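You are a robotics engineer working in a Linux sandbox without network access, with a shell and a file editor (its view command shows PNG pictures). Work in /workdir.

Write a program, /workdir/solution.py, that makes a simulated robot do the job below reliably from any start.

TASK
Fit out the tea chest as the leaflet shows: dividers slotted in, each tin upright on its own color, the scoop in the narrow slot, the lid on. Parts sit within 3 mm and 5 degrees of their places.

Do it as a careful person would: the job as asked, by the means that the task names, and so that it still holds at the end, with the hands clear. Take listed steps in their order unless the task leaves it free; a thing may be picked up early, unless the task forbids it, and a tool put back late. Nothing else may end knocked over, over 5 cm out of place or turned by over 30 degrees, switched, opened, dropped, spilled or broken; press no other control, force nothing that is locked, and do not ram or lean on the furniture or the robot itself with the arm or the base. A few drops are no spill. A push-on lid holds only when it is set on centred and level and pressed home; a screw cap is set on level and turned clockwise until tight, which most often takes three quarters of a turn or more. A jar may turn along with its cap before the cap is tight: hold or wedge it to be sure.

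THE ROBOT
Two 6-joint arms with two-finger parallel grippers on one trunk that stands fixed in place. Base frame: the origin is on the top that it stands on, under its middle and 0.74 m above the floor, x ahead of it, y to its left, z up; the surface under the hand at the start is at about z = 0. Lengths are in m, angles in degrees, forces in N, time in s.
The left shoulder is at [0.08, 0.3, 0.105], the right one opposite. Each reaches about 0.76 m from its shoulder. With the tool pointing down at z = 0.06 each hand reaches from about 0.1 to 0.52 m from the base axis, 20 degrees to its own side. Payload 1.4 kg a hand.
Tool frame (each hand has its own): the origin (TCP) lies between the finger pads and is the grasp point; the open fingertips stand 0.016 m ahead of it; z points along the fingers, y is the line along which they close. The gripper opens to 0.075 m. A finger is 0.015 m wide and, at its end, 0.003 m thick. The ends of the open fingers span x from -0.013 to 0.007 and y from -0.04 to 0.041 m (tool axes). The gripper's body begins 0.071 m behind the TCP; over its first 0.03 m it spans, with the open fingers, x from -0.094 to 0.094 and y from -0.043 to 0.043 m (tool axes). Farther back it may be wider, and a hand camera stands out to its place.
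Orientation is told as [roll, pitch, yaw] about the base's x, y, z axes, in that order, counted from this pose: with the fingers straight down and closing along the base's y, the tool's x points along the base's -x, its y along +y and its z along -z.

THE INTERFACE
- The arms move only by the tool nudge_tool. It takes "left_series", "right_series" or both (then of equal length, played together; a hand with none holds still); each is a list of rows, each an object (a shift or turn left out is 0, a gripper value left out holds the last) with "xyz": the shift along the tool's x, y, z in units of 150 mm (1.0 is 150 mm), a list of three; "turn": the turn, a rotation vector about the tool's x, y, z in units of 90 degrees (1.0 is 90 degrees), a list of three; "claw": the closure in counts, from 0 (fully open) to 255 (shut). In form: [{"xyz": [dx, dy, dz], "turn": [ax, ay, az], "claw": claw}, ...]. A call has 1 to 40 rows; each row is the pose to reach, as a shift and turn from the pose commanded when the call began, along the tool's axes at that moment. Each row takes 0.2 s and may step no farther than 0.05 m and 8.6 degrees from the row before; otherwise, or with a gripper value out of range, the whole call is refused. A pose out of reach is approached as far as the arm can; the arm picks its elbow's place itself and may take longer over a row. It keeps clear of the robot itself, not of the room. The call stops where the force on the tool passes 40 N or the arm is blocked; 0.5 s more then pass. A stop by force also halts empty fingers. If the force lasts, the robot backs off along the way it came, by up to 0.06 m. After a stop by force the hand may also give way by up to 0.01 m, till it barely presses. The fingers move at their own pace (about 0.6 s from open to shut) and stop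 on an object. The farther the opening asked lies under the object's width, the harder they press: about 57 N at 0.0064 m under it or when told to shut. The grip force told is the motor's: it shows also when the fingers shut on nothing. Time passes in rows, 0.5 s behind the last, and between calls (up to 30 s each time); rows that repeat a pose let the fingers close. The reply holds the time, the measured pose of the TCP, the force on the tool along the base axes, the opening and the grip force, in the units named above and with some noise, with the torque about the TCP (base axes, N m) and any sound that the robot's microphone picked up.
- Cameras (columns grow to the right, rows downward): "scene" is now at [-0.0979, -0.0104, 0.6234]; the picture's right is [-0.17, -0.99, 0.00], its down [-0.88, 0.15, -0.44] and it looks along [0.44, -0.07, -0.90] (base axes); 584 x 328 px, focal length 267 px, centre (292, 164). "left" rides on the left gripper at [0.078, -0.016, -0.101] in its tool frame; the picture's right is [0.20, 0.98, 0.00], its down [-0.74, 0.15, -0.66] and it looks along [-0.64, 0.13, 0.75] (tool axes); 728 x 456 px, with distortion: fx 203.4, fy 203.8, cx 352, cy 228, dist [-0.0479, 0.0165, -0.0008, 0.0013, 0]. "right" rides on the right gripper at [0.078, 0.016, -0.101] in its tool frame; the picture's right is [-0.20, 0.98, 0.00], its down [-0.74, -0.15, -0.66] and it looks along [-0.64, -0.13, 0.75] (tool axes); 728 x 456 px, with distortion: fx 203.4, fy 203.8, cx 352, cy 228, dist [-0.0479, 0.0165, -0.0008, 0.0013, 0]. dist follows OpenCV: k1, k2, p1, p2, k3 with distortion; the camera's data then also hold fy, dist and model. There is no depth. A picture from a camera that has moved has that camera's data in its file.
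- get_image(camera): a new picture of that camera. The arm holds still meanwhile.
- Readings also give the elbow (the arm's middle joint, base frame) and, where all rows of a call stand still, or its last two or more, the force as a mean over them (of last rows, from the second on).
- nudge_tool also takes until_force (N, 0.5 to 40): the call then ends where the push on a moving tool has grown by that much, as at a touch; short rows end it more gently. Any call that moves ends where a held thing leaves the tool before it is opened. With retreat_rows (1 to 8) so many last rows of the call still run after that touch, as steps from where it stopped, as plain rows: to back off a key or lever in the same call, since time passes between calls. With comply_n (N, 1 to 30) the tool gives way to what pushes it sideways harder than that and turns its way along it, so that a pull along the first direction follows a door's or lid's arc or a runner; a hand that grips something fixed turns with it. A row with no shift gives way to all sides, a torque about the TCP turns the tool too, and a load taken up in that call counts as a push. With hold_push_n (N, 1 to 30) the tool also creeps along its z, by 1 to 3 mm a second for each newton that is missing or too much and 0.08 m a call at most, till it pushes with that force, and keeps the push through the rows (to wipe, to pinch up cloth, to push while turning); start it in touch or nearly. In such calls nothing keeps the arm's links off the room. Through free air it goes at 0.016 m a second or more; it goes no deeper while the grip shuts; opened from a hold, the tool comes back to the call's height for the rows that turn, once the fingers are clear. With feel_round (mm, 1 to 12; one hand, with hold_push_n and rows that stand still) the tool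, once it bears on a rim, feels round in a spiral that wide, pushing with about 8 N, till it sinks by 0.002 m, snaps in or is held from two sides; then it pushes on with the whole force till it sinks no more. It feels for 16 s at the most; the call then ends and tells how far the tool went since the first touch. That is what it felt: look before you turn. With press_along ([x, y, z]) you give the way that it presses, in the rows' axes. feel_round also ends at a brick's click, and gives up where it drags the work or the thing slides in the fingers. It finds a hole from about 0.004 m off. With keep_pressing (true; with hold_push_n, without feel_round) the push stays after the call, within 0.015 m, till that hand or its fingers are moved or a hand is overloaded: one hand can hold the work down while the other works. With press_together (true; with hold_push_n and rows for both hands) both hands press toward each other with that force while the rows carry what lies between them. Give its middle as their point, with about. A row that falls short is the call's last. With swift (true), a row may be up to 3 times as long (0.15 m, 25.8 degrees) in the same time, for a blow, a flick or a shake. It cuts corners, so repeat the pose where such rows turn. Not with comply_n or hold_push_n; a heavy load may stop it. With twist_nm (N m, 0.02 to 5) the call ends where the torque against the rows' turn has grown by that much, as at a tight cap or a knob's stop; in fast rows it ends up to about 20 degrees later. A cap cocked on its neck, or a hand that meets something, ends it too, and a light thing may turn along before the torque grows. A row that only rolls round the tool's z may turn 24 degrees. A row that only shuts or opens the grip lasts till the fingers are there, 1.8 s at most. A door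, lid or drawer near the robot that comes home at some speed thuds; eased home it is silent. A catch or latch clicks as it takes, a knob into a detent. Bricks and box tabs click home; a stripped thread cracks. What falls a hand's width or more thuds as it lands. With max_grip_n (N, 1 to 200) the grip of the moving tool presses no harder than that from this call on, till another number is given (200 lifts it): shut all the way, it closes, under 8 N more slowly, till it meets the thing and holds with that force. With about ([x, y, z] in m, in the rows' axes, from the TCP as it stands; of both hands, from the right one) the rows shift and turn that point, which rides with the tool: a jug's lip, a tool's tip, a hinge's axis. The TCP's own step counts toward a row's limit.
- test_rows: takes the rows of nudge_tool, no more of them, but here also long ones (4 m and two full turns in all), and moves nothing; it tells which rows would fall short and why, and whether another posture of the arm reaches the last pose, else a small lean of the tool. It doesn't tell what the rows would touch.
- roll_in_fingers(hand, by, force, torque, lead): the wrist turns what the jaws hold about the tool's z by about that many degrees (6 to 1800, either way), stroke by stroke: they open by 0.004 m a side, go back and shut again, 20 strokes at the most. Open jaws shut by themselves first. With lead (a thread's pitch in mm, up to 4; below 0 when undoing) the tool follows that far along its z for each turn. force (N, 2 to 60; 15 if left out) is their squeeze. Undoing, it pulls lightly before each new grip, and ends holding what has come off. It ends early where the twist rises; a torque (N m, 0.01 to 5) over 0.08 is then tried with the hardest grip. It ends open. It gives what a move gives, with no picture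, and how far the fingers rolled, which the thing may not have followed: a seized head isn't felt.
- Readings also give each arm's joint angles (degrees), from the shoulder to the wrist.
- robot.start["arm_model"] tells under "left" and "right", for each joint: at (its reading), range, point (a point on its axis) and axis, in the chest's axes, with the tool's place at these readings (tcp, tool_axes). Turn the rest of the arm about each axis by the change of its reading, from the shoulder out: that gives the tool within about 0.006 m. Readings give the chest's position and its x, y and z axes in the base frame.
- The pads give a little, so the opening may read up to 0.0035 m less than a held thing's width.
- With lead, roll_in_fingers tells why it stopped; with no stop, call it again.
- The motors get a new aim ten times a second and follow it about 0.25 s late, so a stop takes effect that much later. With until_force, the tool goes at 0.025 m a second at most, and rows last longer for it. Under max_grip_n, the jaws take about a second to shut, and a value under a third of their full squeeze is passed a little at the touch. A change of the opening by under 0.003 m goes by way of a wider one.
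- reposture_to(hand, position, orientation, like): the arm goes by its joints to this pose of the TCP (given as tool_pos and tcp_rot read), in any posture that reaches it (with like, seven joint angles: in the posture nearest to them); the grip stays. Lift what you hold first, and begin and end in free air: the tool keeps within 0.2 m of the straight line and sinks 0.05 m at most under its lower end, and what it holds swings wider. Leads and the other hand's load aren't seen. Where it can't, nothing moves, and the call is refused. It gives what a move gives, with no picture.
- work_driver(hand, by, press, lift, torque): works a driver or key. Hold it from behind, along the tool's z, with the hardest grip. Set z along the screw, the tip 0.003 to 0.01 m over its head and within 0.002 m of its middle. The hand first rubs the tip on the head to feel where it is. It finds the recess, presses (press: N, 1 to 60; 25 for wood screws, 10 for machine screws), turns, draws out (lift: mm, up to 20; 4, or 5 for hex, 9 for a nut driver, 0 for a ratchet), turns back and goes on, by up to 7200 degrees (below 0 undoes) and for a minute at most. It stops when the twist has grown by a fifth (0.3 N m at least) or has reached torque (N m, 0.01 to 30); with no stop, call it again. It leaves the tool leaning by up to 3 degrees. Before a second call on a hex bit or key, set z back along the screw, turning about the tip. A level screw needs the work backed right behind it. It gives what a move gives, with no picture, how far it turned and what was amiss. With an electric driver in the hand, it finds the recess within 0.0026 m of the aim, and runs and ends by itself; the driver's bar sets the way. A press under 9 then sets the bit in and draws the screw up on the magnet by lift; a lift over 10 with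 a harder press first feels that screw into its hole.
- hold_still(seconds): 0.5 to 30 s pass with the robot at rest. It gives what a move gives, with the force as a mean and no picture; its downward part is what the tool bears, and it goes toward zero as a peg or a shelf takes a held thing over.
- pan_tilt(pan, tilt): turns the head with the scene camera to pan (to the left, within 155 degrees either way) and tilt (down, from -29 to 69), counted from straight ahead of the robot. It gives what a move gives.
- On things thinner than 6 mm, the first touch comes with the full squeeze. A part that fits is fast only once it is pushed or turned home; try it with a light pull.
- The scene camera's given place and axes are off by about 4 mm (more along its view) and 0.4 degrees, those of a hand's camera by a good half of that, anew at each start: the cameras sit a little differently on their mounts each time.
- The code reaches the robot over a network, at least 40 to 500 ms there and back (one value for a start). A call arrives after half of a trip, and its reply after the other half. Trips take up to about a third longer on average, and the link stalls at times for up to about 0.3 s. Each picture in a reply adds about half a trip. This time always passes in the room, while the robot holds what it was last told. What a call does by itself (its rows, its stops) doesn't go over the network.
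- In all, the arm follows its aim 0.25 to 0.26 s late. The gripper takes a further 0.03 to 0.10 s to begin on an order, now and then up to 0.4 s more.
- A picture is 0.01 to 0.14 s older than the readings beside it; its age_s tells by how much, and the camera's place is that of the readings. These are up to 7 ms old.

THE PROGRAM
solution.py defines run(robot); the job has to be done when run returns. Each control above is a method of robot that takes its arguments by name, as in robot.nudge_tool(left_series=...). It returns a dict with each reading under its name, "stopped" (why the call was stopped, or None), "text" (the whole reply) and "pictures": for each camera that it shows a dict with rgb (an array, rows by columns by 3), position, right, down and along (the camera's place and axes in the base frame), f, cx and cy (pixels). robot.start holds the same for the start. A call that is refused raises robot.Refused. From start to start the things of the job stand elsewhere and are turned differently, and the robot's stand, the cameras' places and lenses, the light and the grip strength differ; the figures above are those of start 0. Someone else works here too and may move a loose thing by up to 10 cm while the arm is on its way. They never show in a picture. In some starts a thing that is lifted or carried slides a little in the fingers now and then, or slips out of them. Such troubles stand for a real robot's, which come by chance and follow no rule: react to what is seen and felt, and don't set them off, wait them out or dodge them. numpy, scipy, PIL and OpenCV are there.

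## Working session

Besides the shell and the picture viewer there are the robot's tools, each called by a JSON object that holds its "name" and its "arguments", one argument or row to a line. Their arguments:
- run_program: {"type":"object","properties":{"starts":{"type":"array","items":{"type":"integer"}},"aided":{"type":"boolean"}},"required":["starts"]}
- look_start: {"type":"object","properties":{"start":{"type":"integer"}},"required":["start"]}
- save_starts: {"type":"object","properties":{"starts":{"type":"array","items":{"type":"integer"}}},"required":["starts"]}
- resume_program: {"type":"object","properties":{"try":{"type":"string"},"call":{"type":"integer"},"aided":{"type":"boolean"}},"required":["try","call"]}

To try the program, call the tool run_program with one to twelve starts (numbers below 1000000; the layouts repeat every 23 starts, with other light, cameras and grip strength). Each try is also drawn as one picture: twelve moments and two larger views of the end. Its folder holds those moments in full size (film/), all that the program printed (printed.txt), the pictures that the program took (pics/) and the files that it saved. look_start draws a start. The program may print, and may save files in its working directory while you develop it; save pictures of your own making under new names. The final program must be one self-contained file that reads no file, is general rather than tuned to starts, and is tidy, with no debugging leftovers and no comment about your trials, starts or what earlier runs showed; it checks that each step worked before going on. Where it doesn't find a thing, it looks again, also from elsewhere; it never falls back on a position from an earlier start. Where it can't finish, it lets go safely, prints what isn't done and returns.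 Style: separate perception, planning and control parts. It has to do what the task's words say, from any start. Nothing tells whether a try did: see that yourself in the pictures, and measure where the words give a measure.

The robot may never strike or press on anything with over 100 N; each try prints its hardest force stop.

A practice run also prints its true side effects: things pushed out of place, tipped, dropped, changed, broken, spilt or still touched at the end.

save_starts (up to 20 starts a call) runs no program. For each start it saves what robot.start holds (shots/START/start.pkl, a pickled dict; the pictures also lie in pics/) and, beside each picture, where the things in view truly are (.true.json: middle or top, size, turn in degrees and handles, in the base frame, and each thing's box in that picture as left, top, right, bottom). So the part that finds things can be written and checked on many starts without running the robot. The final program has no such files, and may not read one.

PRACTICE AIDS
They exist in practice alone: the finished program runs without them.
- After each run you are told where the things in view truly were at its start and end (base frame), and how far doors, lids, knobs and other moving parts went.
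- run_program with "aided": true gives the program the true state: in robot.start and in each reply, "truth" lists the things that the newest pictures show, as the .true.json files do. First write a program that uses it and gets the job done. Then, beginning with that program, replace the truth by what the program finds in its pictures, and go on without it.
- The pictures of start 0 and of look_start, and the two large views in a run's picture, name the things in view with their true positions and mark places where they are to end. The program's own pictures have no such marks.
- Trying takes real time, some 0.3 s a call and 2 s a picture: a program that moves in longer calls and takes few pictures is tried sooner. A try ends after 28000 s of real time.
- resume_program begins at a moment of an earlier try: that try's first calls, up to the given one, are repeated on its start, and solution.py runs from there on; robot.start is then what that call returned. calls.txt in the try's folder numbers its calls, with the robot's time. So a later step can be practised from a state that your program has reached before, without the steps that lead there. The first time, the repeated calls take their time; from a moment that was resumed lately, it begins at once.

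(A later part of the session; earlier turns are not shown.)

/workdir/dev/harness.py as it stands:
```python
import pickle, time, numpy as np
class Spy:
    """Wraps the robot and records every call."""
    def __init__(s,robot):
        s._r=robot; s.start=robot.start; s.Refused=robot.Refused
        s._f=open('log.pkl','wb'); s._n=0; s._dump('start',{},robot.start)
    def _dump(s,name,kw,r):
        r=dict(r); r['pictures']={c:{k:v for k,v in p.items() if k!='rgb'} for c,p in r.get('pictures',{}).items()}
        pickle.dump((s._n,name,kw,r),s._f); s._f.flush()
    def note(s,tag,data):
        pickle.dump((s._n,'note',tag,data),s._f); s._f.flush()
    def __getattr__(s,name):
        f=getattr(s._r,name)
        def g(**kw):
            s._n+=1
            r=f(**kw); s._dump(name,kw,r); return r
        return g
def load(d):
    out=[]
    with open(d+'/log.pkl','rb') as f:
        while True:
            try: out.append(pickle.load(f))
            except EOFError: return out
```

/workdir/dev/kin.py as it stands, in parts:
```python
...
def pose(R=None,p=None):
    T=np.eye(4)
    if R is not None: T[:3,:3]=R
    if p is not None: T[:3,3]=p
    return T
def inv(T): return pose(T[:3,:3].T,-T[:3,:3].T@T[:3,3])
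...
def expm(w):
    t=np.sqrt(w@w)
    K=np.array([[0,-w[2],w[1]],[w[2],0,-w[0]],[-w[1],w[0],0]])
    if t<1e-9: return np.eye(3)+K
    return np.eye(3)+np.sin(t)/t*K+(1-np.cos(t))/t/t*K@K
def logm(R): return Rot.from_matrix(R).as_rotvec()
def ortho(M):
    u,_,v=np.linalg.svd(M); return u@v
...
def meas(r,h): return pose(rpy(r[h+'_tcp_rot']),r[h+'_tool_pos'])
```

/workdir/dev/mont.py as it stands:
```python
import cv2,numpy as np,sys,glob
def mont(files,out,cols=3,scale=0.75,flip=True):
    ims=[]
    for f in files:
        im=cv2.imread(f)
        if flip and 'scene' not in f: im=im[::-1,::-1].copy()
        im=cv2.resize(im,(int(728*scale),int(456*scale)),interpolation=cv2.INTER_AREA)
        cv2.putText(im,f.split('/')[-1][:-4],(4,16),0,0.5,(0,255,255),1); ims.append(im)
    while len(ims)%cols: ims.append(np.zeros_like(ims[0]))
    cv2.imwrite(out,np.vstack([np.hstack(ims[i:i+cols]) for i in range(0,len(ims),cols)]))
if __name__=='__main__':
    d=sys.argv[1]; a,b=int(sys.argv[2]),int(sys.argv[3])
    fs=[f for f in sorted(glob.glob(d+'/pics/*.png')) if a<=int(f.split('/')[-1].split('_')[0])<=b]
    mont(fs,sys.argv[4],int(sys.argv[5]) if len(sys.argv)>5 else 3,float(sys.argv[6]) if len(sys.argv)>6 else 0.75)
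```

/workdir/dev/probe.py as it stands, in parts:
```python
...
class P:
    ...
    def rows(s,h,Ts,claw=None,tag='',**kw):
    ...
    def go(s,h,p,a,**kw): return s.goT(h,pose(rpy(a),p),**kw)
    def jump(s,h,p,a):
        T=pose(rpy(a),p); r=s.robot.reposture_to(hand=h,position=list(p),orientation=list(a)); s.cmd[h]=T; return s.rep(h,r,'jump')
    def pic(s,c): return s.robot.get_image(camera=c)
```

View /workdir/view/a.png

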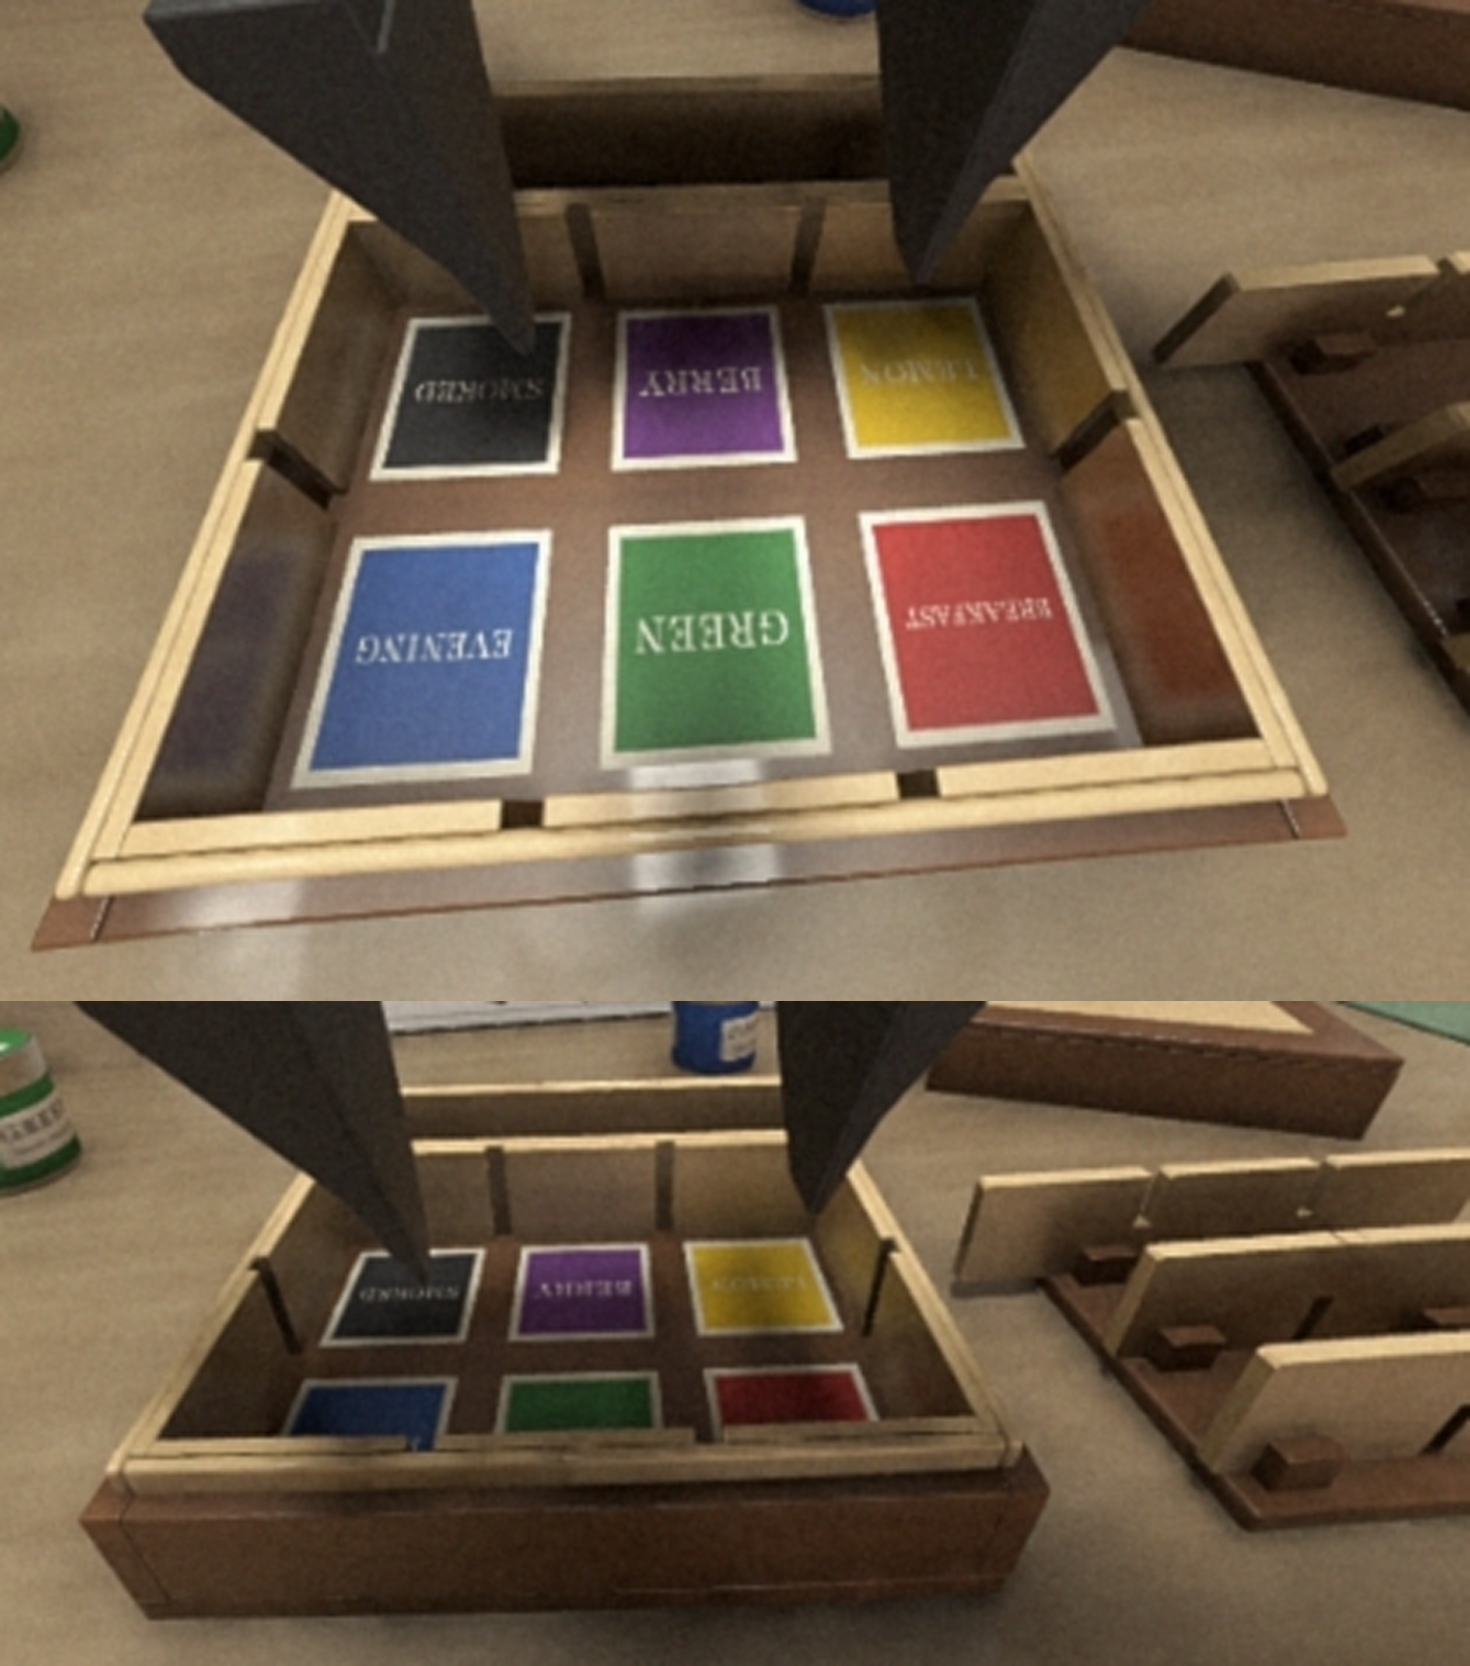

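View /workdir/view/b.png

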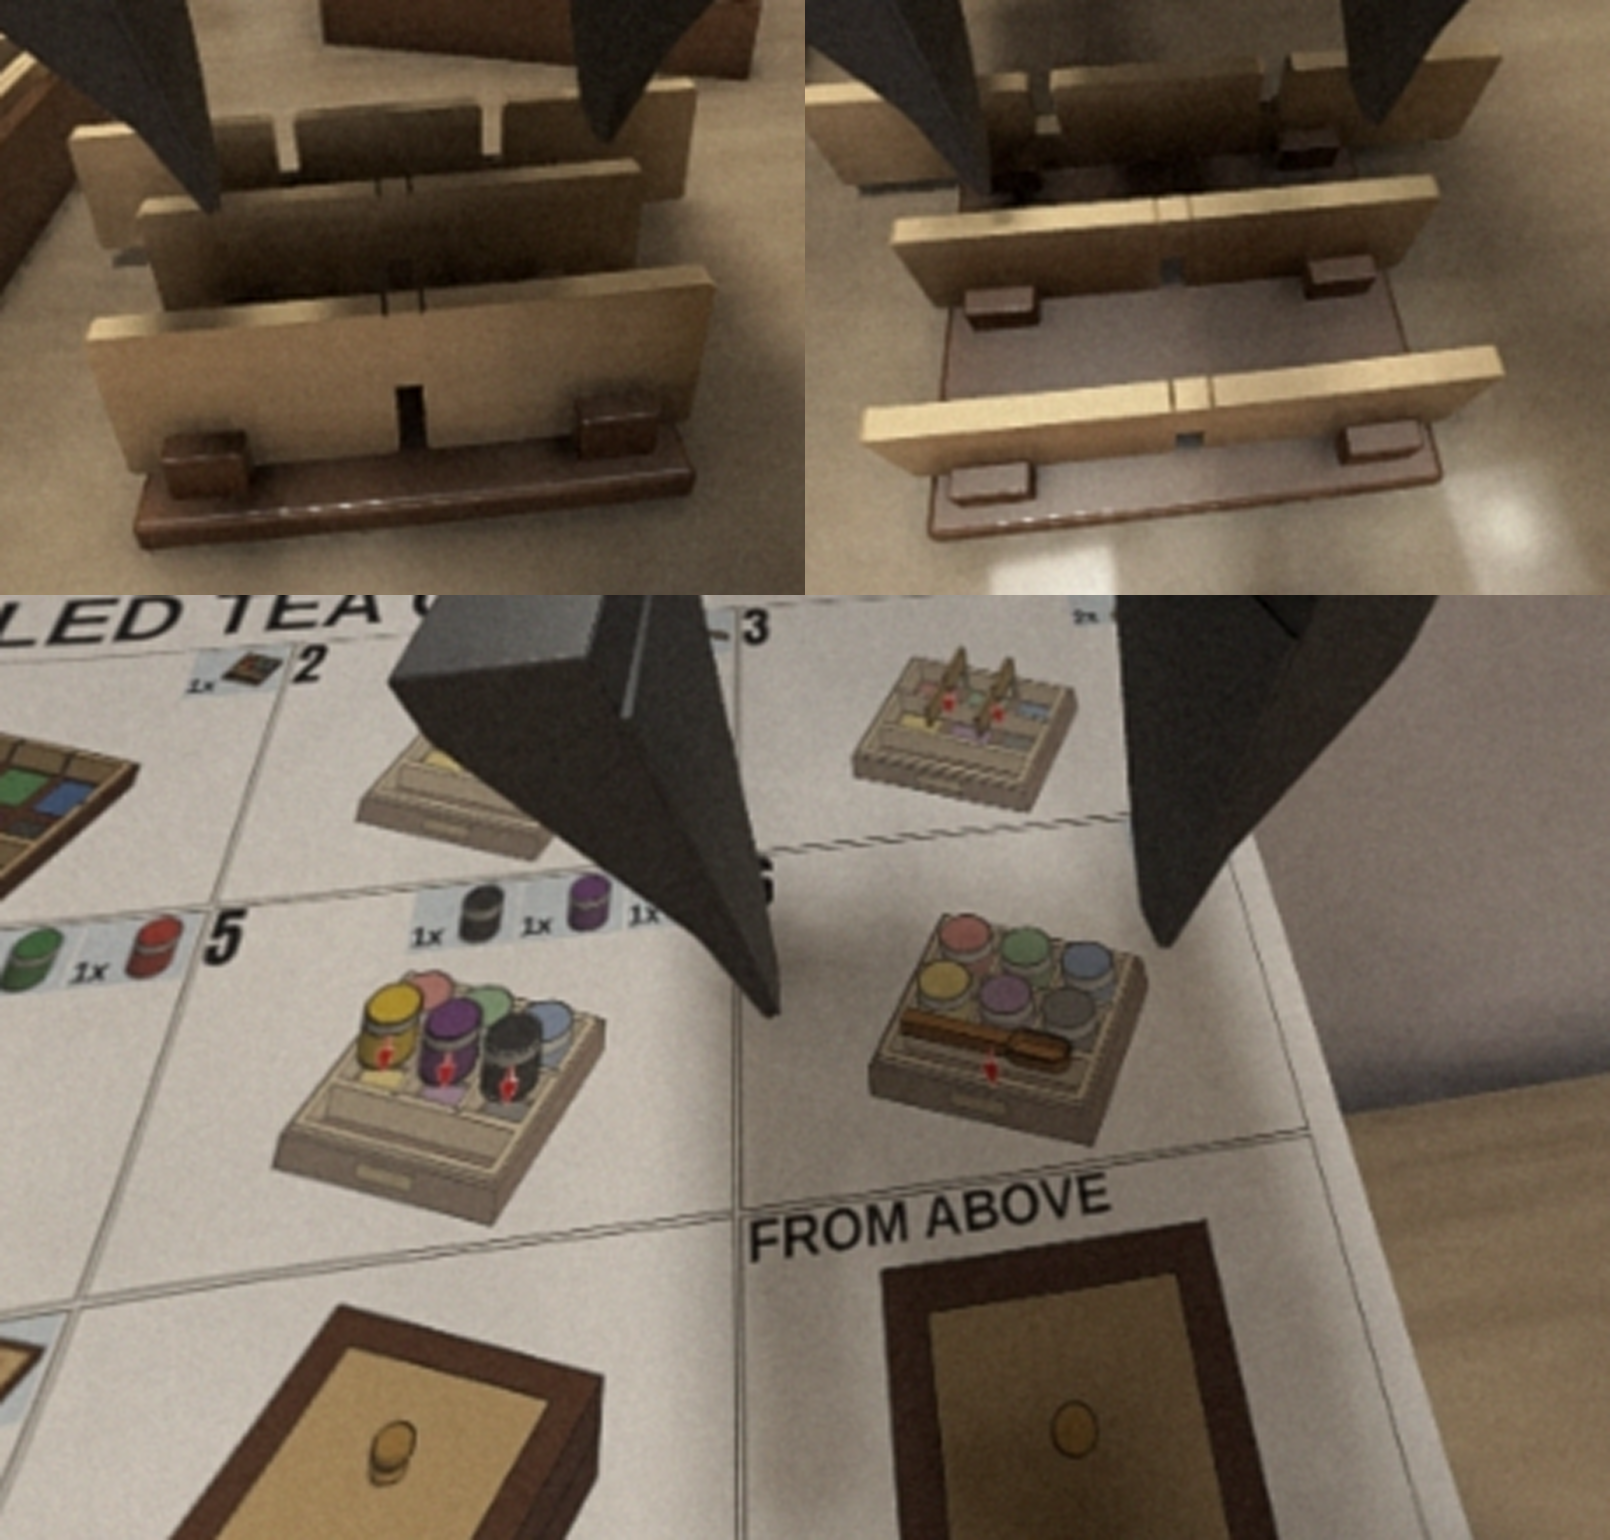

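```bash
cd /workdir
cat > dev/vis.py <<'EOF'
import cv2, numpy as np, glob, pickle
from kin import *
from harness import load
class View:
    def __init__(s,p):
        s.rgb=p['rgb']; s.T=pose(ortho(np.array([p['right'],p['down'],p['along']]).T),p['position'])
        s.f=np.array([p['f'],p.get('fy',p['f'])]); s.c=np.array([p['cx'],p['cy']]); s.dist=np.array(p.get('dist',np.zeros(5)))
        s.h,s.w=s.rgb.shape[:2]
        s.g=cv2.GaussianBlur(s.rgb.astype(np.float32).mean(2),(0,0),0.6)
    def project(s,P):
        z=np.maximum(P[...,2],1e-3); x=P[...,0]/z; y=P[...,1]/z; r=x*x+y*y; k1,k2,p1,p2,k3=s.dist
        a=1+r*(k1+r*(k2+r*k3))
        return np.stack([x*a+2*p1*x*y+p2*(r+2*x*x),y*a+p1*(r+2*y*y)+2*p2*x*y],-1)*s.f+s.c
def views(d):
    L=load(d); fs=[f for f in sorted(glob.glob(d+'/pics/*.png')) if not f.split('/')[-1].startswith('000_')]
    out=[]; last=None; i=0
    for n,name,kw,r in L:
        if name=='note': continue
        if 'time_s' in r and 'left_tool_pos' in r: last=r
        if name=='get_image':
            c=kw['camera']; p=dict(r['pictures'][c]); assert c in fs[i],(c,fs[i]); p['rgb']=cv2.imread(fs[i])[:,:,::-1].copy(); v=View(p); v.name=fs[i].split('/')[-1][:-4]; v.cam=c; v.state=last; v.truth=r.get('truth'); v.pic=p; out.append(v); i+=1
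    return out
def app(T,P): return P@T[:3,:3].T+T[:3,3]
def step(T,x): return pose(expm(x[3:])@T[:3,:3],T[:3,3]+x[:3])
def seg(a,b,side,tag,ds=0.004,trim=0.0015):
    a=np.array(a,float);b=np.array(b,float); L=np.linalg.norm(b-a); return (a,b,np.array(side,float),tag)
def sample(segs,counts=None,ds=0.004,trim=0.0015):
    P=[];D=[];B=[];tags=[];cs=[]
    for i,(a,b,side,tag) in enumerate(segs):
        L=np.linalg.norm(b-a); d=(b-a)/L; n=counts[i] if counts else max(1,int(round((L-2*trim)/ds))+1); cs.append(n)
        t=np.linspace(trim,L-trim,n) if n>1 else np.array([L/2])
        P.append(a+t[:,None]*d); D.append(np.tile(d,(n,1))); B.append(np.tile(side,(n,1))); tags+= [tag]*n
    return np.vstack(P),np.vstack(D),np.vstack(B),np.array(tags),cs
def hidden(P,eye,boxes,eps=4e-4):
    d=eye-P; d=np.where(np.abs(d)<1e-9,1e-9,d); lo=boxes[:,0]+eps; hi=boxes[:,1]-eps
    t0=(lo[None]-P[:,None])/d[:,None]; t1=(hi[None]-P[:,None])/d[:,None]
    a=np.minimum(t0,t1).max(2); b=np.maximum(t0,t1).min(2)
    return ((b>np.maximum(a,0))&(a<1)).any(1)
def normals(v,T,P,D,B):
    u=v.project(app(T,P)); t=v.project(app(T,P+1e-4*D))-u; t/=np.linalg.norm(t,axis=1)[:,None]+1e-12
    n=np.stack([-t[:,1],t[:,0]],1); s=((v.project(app(T,P+1e-4*B))-u)*n).sum(1)
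    return u,t,n*np.where(s<0,-1,1)[:,None]
def search(v,u,t,n,R):
    s=np.arange(-R-1,R+1.01,0.25)
    prof=0
    for k in (-1.,0,1.):
        X=(u+k*t)[:,None]+s[None,:,None]*n[:,None]
        prof=prof+cv2.remap(v.g,X[...,0].astype(np.float32),X[...,1].astype(np.float32),cv2.INTER_CUBIC)/3
    g=(prof[:,4:]-prof[:,:-4]); sg=s[2:-2]
    i=np.argmax(g*np.exp(-0.5*(sg/(R*0.9))**2),1); r=np.arange(len(i))
    for _ in range(4):
        i=np.clip(i,1,g.shape[1]-2); i=i+(g[r,i+1]>g[r,i])*1-((g[r,i-1]>g[r,i])&(g[r,i+1]<=g[r,i]))*1
    ok=(i>0)&(i<g.shape[1]-1); i=np.clip(i,1,g.shape[1]-2)
    a,b,c=g[r,i-1],g[r,i],g[r,i+1]; off=sg[i]+0.25*np.clip(0.5*(a-c)/np.minimum(a-2*b+c,-1e-6),-1,1)
    return off,b*ok
def fit(v,T,P,D,B,boxes,mask,radii=(10,6,4,3,2,2)):
    for R in radii:
        u,t,n=normals(v,T,P,D,B)
        ok=(app(T,P)[:,2]>0.02)&(u[:,0]>3)&(u[:,0]<v.w-4)&(u[:,1]>3)&(u[:,1]<v.h-4)&~hidden(P,inv(T)[:3,3],boxes)
        ui=np.clip(u.round().astype(int),0,[v.w-1,v.h-1]); ok&=mask[ui[:,1],ui[:,0]]==0
        idx=np.nonzero(ok)[0]; off,g=search(v,u[idx],t[idx],n[idx],R); k=g>4; nv=len(idx); idx=idx[k]; tgt=u[idx]+off[k,None]*n[idx]; n=n[idx]; w0=np.minimum(g[k]/15,1)
        for it in range(5):
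            f=lambda T:((v.project(app(T,P[idx]))-tgt)*n).sum(1)
            r=f(T); Jm=np.stack([(f(step(T,1e-5*e))-r)/1e-5 for e in np.eye(6)],1)
            w=w0/(1+(r/(R*0.2))**2)**2
            T=step(T,-np.linalg.solve(Jm.T@(Jm*w[:,None])+1e-3*np.eye(6),Jm.T@(w*r)))
    return T,idx,tgt,n,w,f(T),nv
def draw(v,T,P,idx,r,scale=2):
    im=cv2.resize(v.rgb[:,:,::-1],None,fx=scale,fy=scale,interpolation=cv2.INTER_CUBIC)
    for p,e in zip(v.project(app(T,P[idx])),r):
        x,y=((p+0.5)*scale-0.5).round().astype(int); cv2.circle(im,(int(x),int(y)),1,(0,255,0) if abs(e)<0.6 else (0,0,255),-1)
    return im[::-1,::-1].copy()
EOF
cat > dev/cal_chest.py <<'EOF'
import sys; sys.path.insert(0,'dev')
from vis import *
from scipy.optimize import least_squares
np.set_printoptions(precision=2,suppress=True,linewidth=200)
par=dict(pitch=57,ypitch=57,ymid=22,po=22.5,poy=22.5,pi=20,piy=20,floor=8,ix=83,yb=76.5,yf=-32.5,ys=-40.5,yn=-80.5,sx=87,lx=90,ly=83.5,ledge=36,gw=3.25,gx=28.5,top=46,ox=95,oy=88.5)
def model(p):
    g={k:v/1e3 for k,v in p.items()}; S=[]; top=g['top']
    def rect(cx,cy,a,b,z,sg,tag):
        for s in (-1,1):
            S.append(seg([cx-a,cy+s*b,z],[cx+a,cy+s*b,z],[0,-s*sg,0],tag)); S.append(seg([cx+s*a,cy-b,z],[cx+s*a,cy+b,z],[-s*sg,0,0],tag))
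    for i in (-1,0,1):
        for j in (-.5,.5):
            rect(i*g['pitch'],g['ymid']+j*g['ypitch'],g['po'],g['poy'],g['floor'],1,'po'); rect(i*g['pitch'],g['ymid']+j*g['ypitch'],g['pi'],g['piy'],g['floor'],-1,'pi')
    rect(0,0,g['lx'],g['ly'],top,1,'lip')
    rect(0,0,g['ox'],g['oy'],g['ledge'],-1,'ledge')
    rect(0,0,g['ox'],g['oy'],0,-1,'foot')
    rect(0,(g['ys']+g['yn'])/2,g['sx'],(g['ys']-g['yn'])/2,top,-1,'slot')
    ix,gw,gx,ym=g['ix'],g['gw'],g['gx'],g['ymid']
    for s in (-1,1):
        S.append(seg([s*ix,g['yf'],top],[s*ix,ym-gw,top],[s,0,0],'in')); S.append(seg([s*ix,ym+gw,top],[s*ix,g['yb'],top],[s,0,0],'in'))
        for e in (-1,1):
            S.append(seg([s*ix,ym+e*gw,top],[s*(ix+.004),ym+e*gw,top],[0,e,0],'gt')); S.append(seg([s*ix,ym+e*gw,top],[s*ix,ym+e*gw,.012],[0,e,0],'gv'))
    for y,s in ((g['yb'],1),(g['yf'],-1)):
        for a,b in ((-ix,-gx-gw),(-gx+gw,gx-gw),(gx+gw,ix)): S.append(seg([a,y,top],[b,y,top],[0,s,0],'in'))
        for x in (-gx,gx):
            for e in (-1,1):
                S.append(seg([x+e*gw,y,top],[x+e*gw,y+s*.004,top],[e,0,0],'gt')); S.append(seg([x+e*gw,y,top],[x+e*gw,y,.012],[e,0,0],'gv'))
    lx,ly=g['lx'],g['ly']
    boxes=[[[-lx,g['yb'],0],[lx,ly,top]],[[-lx,g['ys'],0],[lx,g['yf'],top]],[[-lx,-ly,0],[lx,g['yn'],top]],[[ix,g['yf'],0],[lx,ly,top]],[[-lx,g['yf'],0],[-ix,ly,top]],[[g['sx'],-ly,0],[lx,ly,top]],[[-lx,-ly,0],[-g['sx'],ly,top]],[[-g['ox'],-g['oy'],0],[g['ox'],g['oy'],g['floor']]]]
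    for s in (-1,1):
        boxes+=[np.sort([[s*lx,-g['oy'],0],[s*g['ox'],g['oy'],g['ledge']]],0),np.sort([[-g['ox'],s*ly,0],[g['ox'],s*g['oy'],g['ledge']]],0)]
    return S,np.array(boxes)
if __name__=='__main__':
    V=views('runs/006_start8'); 
    st=np.stack([v.g for v in V]); m=((np.percentile(st,80,axis=0)<85)&(st.std(0)<22)).astype(np.uint8)
    n,lab=cv2.connectedComponents(m); m=(lab==lab[400,370]).astype(np.uint8); mask=cv2.dilate(m,np.ones((9,9),np.uint8)); np.save('dev/mask_r.npy',mask)
    W=pose(expm(np.radians([0,0,83.])),[0.261,-0.021,0])
    V=[v for v in V if int(v.name[:3])<=60]
    Ts=[inv(v.T)@W for v in V]
    rng=np.random.default_rng(0)
    S,boxes=model(par); P,D,B,tags,cs=sample(S)
    for i,v in enumerate(V):
        best=None
        for k in range(25):
            T0=step(Ts[i],rng.normal(size=6)*[.004,.004,.004,.03,.03,.03]*(k>0))
            try: o=fit(v,T0,P,D,B,boxes,mask)
            except Exception: continue
            sc=(np.abs(o[5])<0.8).sum()
            if best is None or sc>best[0]: best=(sc,o)
        Ts[i]=best[1][0]
    free=[k for k in par if k not in('ox','floor')]
    for rnd in range(5):
        S,boxes=model(par); P,D,B,tags,cs=sample(S)
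        O=[fit(v,T,P,D,B,boxes,mask,(3,2.5,2) if rnd<3 else (2,1.5)) for v,T in zip(V,Ts)]; Ts=[o[0] for o in O]
        def res(x):
            p=dict(par); p.update(zip(free,x[:len(free)])); Pp=sample(model(p)[0],cs)[0]
            return np.concatenate([((v.project(app(step(o[0],x[len(free)+6*i:][:6]*1e-3),Pp[o[1]]))-o[2])*o[3]).sum(1) for i,(v,o) in enumerate(zip(V,O))])
        x=least_squares(res,np.r_[[par[k] for k in free],np.zeros(6*len(V))],loss='cauchy',f_scale=0.4,max_nfev=8).x
        par.update(zip(free,x)); Ts=[step(T,x[len(free)+6*i:][:6]*1e-3) for i,T in enumerate(Ts)]
        print({k:round(float(v),2) for k,v in par.items()})
    for v,o in zip(V,O):
        Tc=W@inv(o[0]); M=meas(v.state,'right'); Tt=Tc@inv(v.T)@M
        print(v.name,o[6],(np.abs(o[5])<0.6).sum(),'med',np.median(np.abs(o[5])).round(2),'tcp err',(Tt[:3,3]-M[:3,3])*1e3,'rot',np.degrees(logm(Tt[:3,:3]@M[:3,:3].T)),'tool',np.degrees(logm(M[:3,:3].T@Tt[:3,:3])),np.array(v.state['right_joint angles'])[J])
    for tg in set(tags):
        r=np.concatenate([o[5][tags[o[1]]==tg] for o in O]); print(tg,len(r),np.percentile(r,[10,25,50,75,90]))
    cv2.imwrite('view/a.png',np.vstack([draw(V[i],O[i][0],P,O[i][1],O[i][5],3)[500:,400:1900] for i in (2,10)]))
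    pickle.dump((par,Ts),open('dev/chest.pkl','wb'))
EOF
time python3 dev/cal_chest.py
```

```text
{'pitch': 57.12, 'ypitch': 57.12, 'ymid': 22.05, 'po': 22.19, 'poy': 22.17, 'pi': 19.47, 'piy': 19.47, 'floor': 8.0, 'ix': 83.2, 'yb': 76.68, 'yf': -32.55, 'ys': -40.65, 'yn': -80.99, 'sx': 87.25, 'lx': 89.82, 'ly': 83.39, 'ledge': 38.32, 'gw': 2.99, 'gx': 28.55, 'top': 45.64, 'ox': 95.0, 'oy': 88.58}
{'pitch': 57.15, 'ypitch': 57.13, 'ymid': 21.99, 'po': 22.2, 'poy': 22.17, 'pi': 19.47, 'piy': 19.47, 'floor': 8.0, 'ix': 83.31, 'yb': 76.67, 'yf': -32.7, 'ys': -40.79, 'yn': -81.01, 'sx': 87.41, 'lx': 89.93, 'ly': 83.37, 'ledge': 38.8, 'gw': 2.99, 'gx': 28.58, 'top': 45.57, 'ox': 95.0, 'oy': 88.48}
{'pitch': 57.16, 'ypitch': 57.13, 'ymid': 21.99, 'po': 22.2, 'poy': 22.17, 'pi': 19.47, 'piy': 19.47, 'floor': 8.0, 'ix': 83.31, 'yb': 76.67, 'yf': -32.7, 'ys': -40.8, 'yn': -81.02, 'sx': 87.43, 'lx': 89.94, 'ly': 83.37, 'ledge': 38.81, 'gw': 2.99, 'gx': 28.58, 'top': 45.57, 'ox': 95.0, 'oy': 88.49}
{'pitch': 57.16, 'ypitch': 57.13, 'ymid': 21.99, 'po': 22.2, 'poy': 22.17, 'pi': 19.47, 'piy': 19.47, 'floor': 8.0, 'ix': 83.32, 'yb': 76.67, 'yf': -32.7, 'ys': -40.79, 'yn': -81.02, 'sx': 87.45, 'lx': 89.94, 'ly': 83.37, 'ledge': 38.84, 'gw': 2.99, 'gx': 28.58, 'top': 45.58, 'ox': 95.0, 'oy': 88.49}
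{'pitch': 57.16, 'ypitch': 57.13, 'ymid': 21.99, 'po': 22.2, 'poy': 22.17, 'pi': 19.47, 'piy': 19.47, 'floor': 8.0, 'ix': 83.32, 'yb': 76.67, 'yf': -32.71, 'ys': -40.8, 'yn': -81.02, 'sx': 87.45, 'lx': 89.94, 'ly': 83.37, 'ledge': 38.84, 'gw': 2.99, 'gx': 28.58, 'top': 45.58, 'ox': 95.0, 'oy': 88.49}
019_right 1145 997 med 0.09 tcp err [ 4.02 -4.24  0.38] rot [-0.94  0.11  2.49] tool [ 0.92  0.15 -2.49] [47.7 24.3 74.2 81.2 89.8 46.2]
022_right 876 723 med 0.11 tcp err [ 2.29 -5.92  0.44] rot [-1.37  0.32  2.42] tool [ 1.41  0.31 -2.4 ] [53.8 17.  93.1 71.1 89.7 53.1]
024_right 1023 823 med 0.1 tcp err [ 3.03 -4.69  1.06] rot [-0.99  0.11  1.95] tool [ 1.    0.1  -1.95] [48.9 22.3 89.1 68.7 89.8 49.7]
026_right 902 699 med 0.11 tcp err [ 5.81 -4.2   0.45] rot [-0.4  -0.39  2.06] tool [ 0.71 -0.38 -1.98] [50.1 22.9 89.4 73.3 83.3 49.3]
028_right 892 702 med 0.15 tcp err [ 1.05 -5.56 -0.71] rot [-2.2   0.15  2.5 ] tool [ 1.27  0.17 -3.08] [ 65.9   5.4 103.8  62.9 107.2  63.7]
031_right 585 428 med 0.25 tcp err [ 1.74 -5.98 -1.16] rot [-2.99  0.35  2.54] tool [ 1.45  0.38 -3.65] [ 79.8   2.3 112.4  60.3 117.4  76.8]
033_right 1042 902 med 0.1 tcp err [ 5.23 -2.72  0.7 ] rot [-0.79 -0.38  1.77] tool [ 0.81  0.26 -1.79] [52.6 26.5 77.6 74.9 90.2  9.4]
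036_right 952 827 med 0.13 tcp err [ 4.19 -4.11  1.07] rot [-1.12  0.16  1.79] tool [-0.12  1.14 -1.77] [ 55.   19.7  89.6  71.7  89.8 -34. ]
038_right 999 859 med 0.13 tcp err [ 4.92 -4.46  1.37] rot [-1.12 -0.14  2.3 ] tool [ 0.23  1.13 -2.3 ] [ 57.   25.3  84.7  70.4  89.7 -29. ]
040_right 877 694 med 0.16 tcp err [ 1.82 -7.26  0.22] rot [-1.7  -0.51  1.7 ] tool [ 0.15  1.66 -1.8 ] [ 45.5   0.5 113.8  52.3  78.6 -36.8]
043_right 953 888 med 0.1 tcp err [ 3.73 -2.25  0.27] rot [-0.74  0.08  1.94] tool [-0.58  0.52 -1.93] [ 60.5  19.3  87.5  72.5  88.6 -68.5]
045_right 903 765 med 0.12 tcp err [ 1.92 -3.14 -0.06] rot [-1.09  0.36  1.96] tool [-1.18  0.09 -1.93] [  58.1   17.4   92.6   71.    89.1 -100.4]
048_right 1049 964 med 0.12 tcp err [ 3.5  -2.14  1.  ] rot [-0.89 -0.12  2.98] tool [ 0.06  0.92 -2.97] [ 57.8  24.6  79.9  75.1  89.2 -33.7]
050_right 1049 903 med 0.12 tcp err [ 2.43 -4.07  0.59] rot [-1.03  0.24  2.7 ] tool [ 1.08  0.26 -2.68] [48.3 23.3 82.5 75.2 89.2 46.8]
053_right 1010 870 med 0.11 tcp err [ 2.46 -6.08 -0.22] rot [-1.14  0.13  2.59] tool [ 0.88 -0.82 -2.56] [48.5 18.8 90.8 71.4 89.3 97.1]
055_right 1122 972 med 0.1 tcp err [ 4.45 -3.93  0.94] rot [-0.83 -0.09  1.6 ] tool [ 0.84 -0.09 -1.59] [48.1 23.  77.9 78.9 89.3 49.7]
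058_right 968 860 med 0.13 tcp err [ 0.26 -2.05  2.17] rot [-0.3   0.27  1.83] tool [ 0.32  0.26 -1.83] [ 19.4 -10.8 115.7  75.4  89.8  20.8]
060_right 768 634 med 0.12 tcp err [-1.67 -2.66  1.84] rot [-0.26  0.65  2.3 ] tool [ 0.32  0.64 -2.29] [ 19.2 -10.1 125.   66.6  89.8  19.7]
po 3801 [-0.16 -0.08  0.02  0.11  0.2 ]
in 1708 [-0.2  -0.09  0.03  0.16  0.32]
foot 376 [-0.32 -0.1   0.03  0.19  0.41]
lip 2022 [-0.28 -0.14 -0.01  0.17  0.46]
ledge 1222 [-0.46 -0.21 -0.02  0.22  0.67]
gt 189 [-0.26 -0.12 -0.01  0.12  0.28]
slot 1167 [-0.95 -0.16  0.01  0.14  0.36]
gv 1378 [-0.46 -0.2   0.    0.16  0.34]
pi 3596 [-0.15 -0.07  0.02  0.11  0.21]
real	0m58.207s
user	1m5.318s
sys	0m0.656s
```

View /workdir/view/a.png

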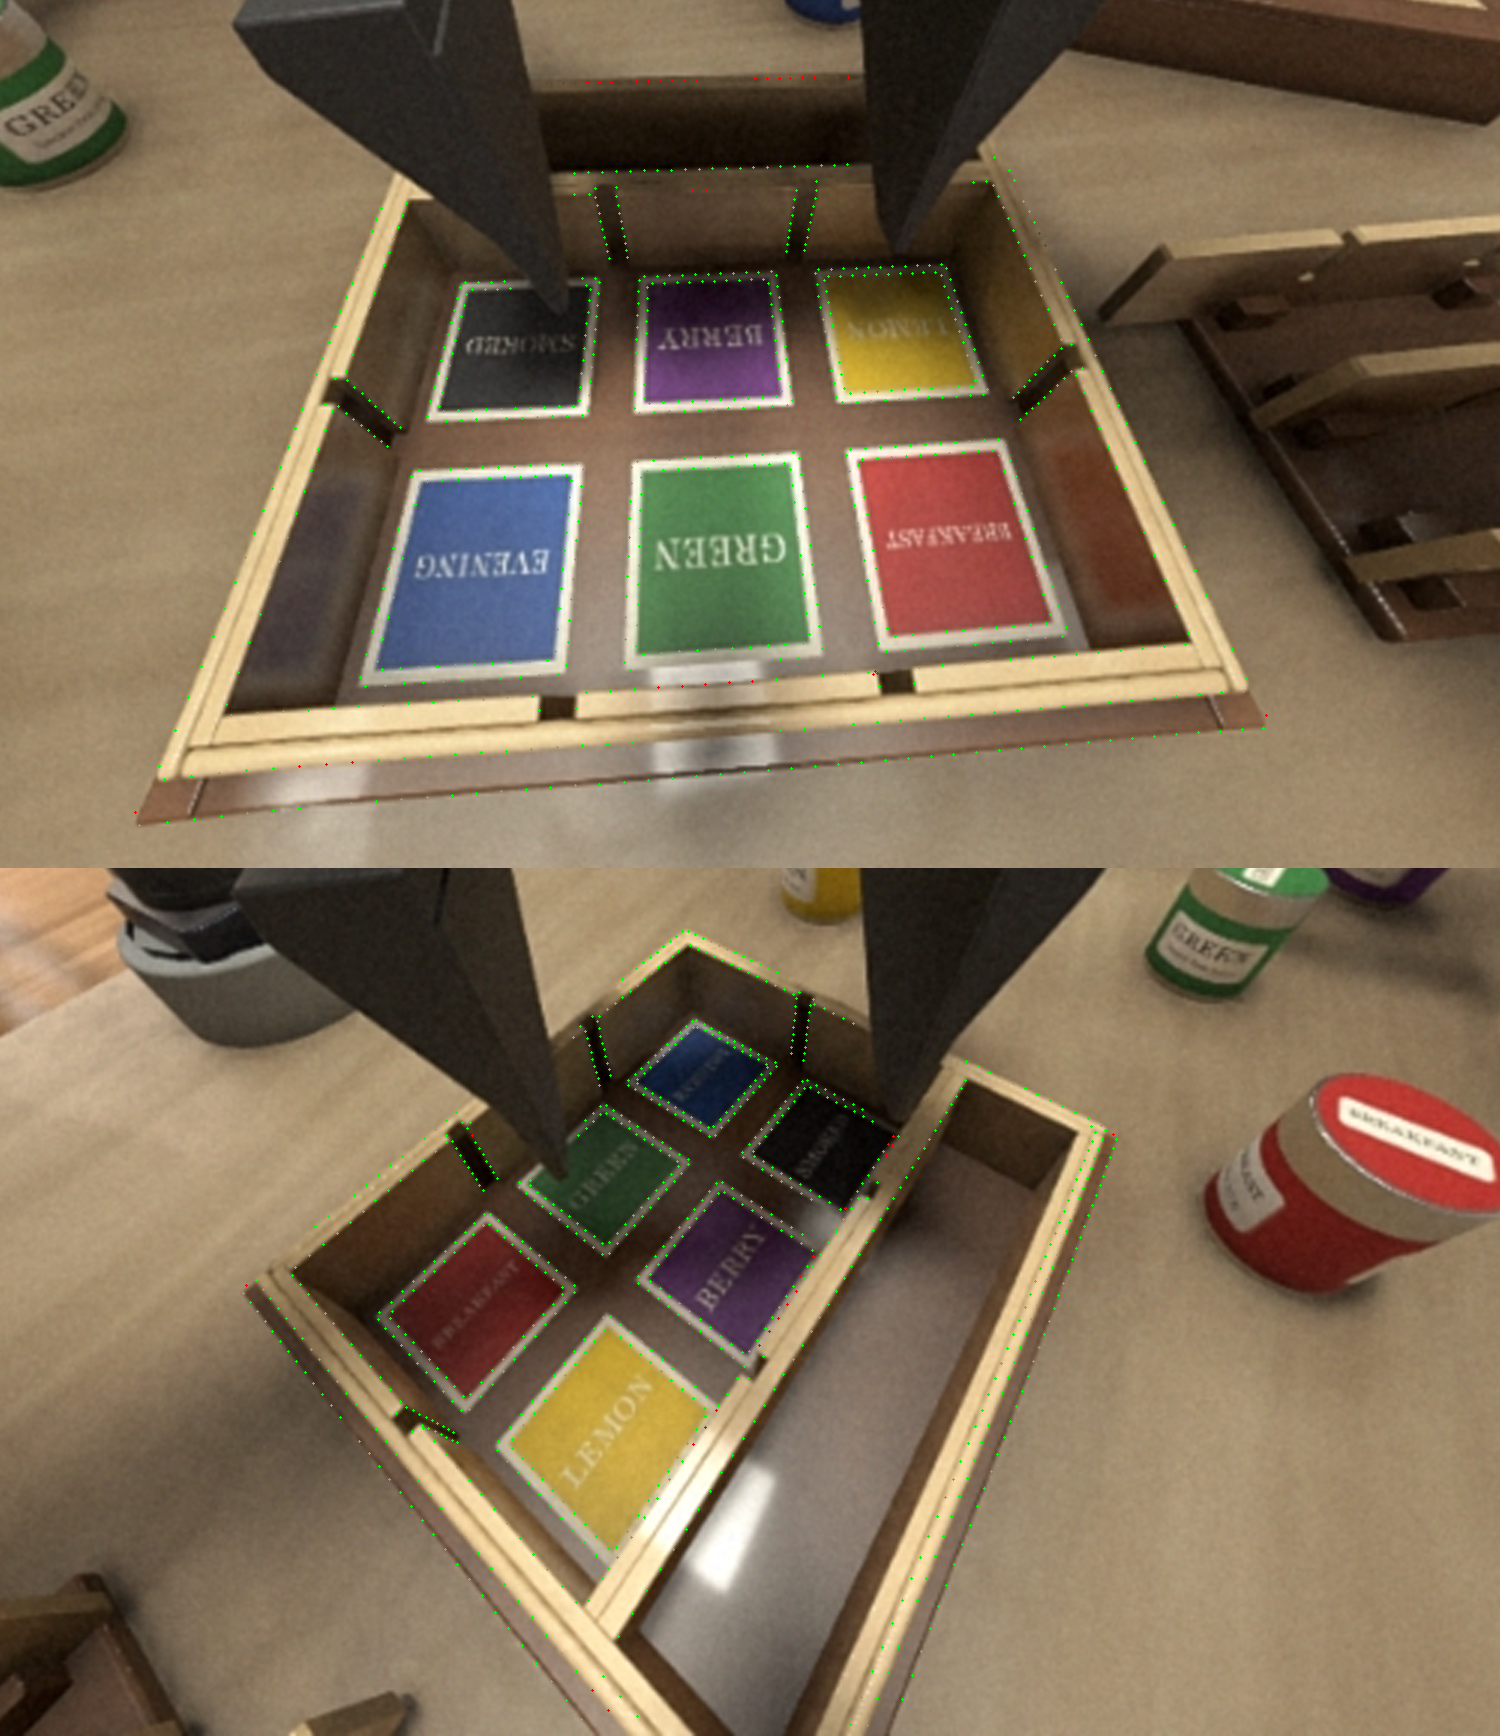

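```bash
cd /workdir
cat > solution.py <<'EOF'
import sys; sys.path.insert(0,'/workdir/dev')
from probe import *; from harness import Spy
def run(robot):
    robot=Spy(robot); a=P(robot)
    a.jump('right',[0.33,-0.25,0.13],[0,0,0]); a.jump('left',[0.33,0.25,0.14],[0,0,0])
    for p,an in [([0.21,0.311,0.10],[0,0,0]),([0.21,0.311,0.05],[0,0,33]),([0.20,0.311,0.06],[0,-25,33]),([0.21,0.311,0.06],[0,0,-20]),([0.21,0.311,0.05],[0,0,-57]),([0.21,0.33,0.04],[0,-30,-57]),([0.21,0.311,0.09],[0,0,-110]),([0.21,0.311,0.09],[0,0,0]),([0.21,0.311,0.07],[0,0,90]),([0.21,0.311,0.12],[0,0,0]),
                 ([0.207,0.186,0.12],[0,0,0]),([0.207,0.186,0.09],[0,0,-30]),([0.207,0.186,0.09],[0,-25,-30]),([0.207,0.186,0.12],[0,0,0]),([0.39,0.223,0.11],[0,0,0]),([0.39,0.223,0.09],[0,-30,-10]),([0.359,0.387,0.11],[0,0,10]),([0.35,0.38,0.09],[0,-30,10]),([0.46,0.35,0.10],[0,-20,10]),([0.42,0.10,0.10],[0,-10,-30]),([0.3,0.2,0.13],[0,0,0])]:
        if a.go('left',p,an): a.pic('left')
    a.go('left',[0.12,0.14,0.10],[0,0,-30])
    a.go('right',[0.12,-0.12,0.10],[0,0,20])
    for c in (0,64,128,191,255):
        a.rows('left',[a.cmd['left']]*4,claw=c); a.pic('left'); a.rows('right',[a.cmd['right']]*4,claw=c); a.pic('right')
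    a.go('left',[0.25,0.2,0.14],[0,0,-30],claw=0)
    a.go('left',[0.30,0.06,0.22],[0,-40,-80]); 
    a.go('right',[0.30,-0.15,0.13],[0,0,0])
    for yaw in (0,-45,-70,45,90,140):
        if a.go('right',[0.30,-0.1,0.13],[0,0,yaw]): a.pic('left'); a.pic('scene')
EOF
```

```text
(no output)
```

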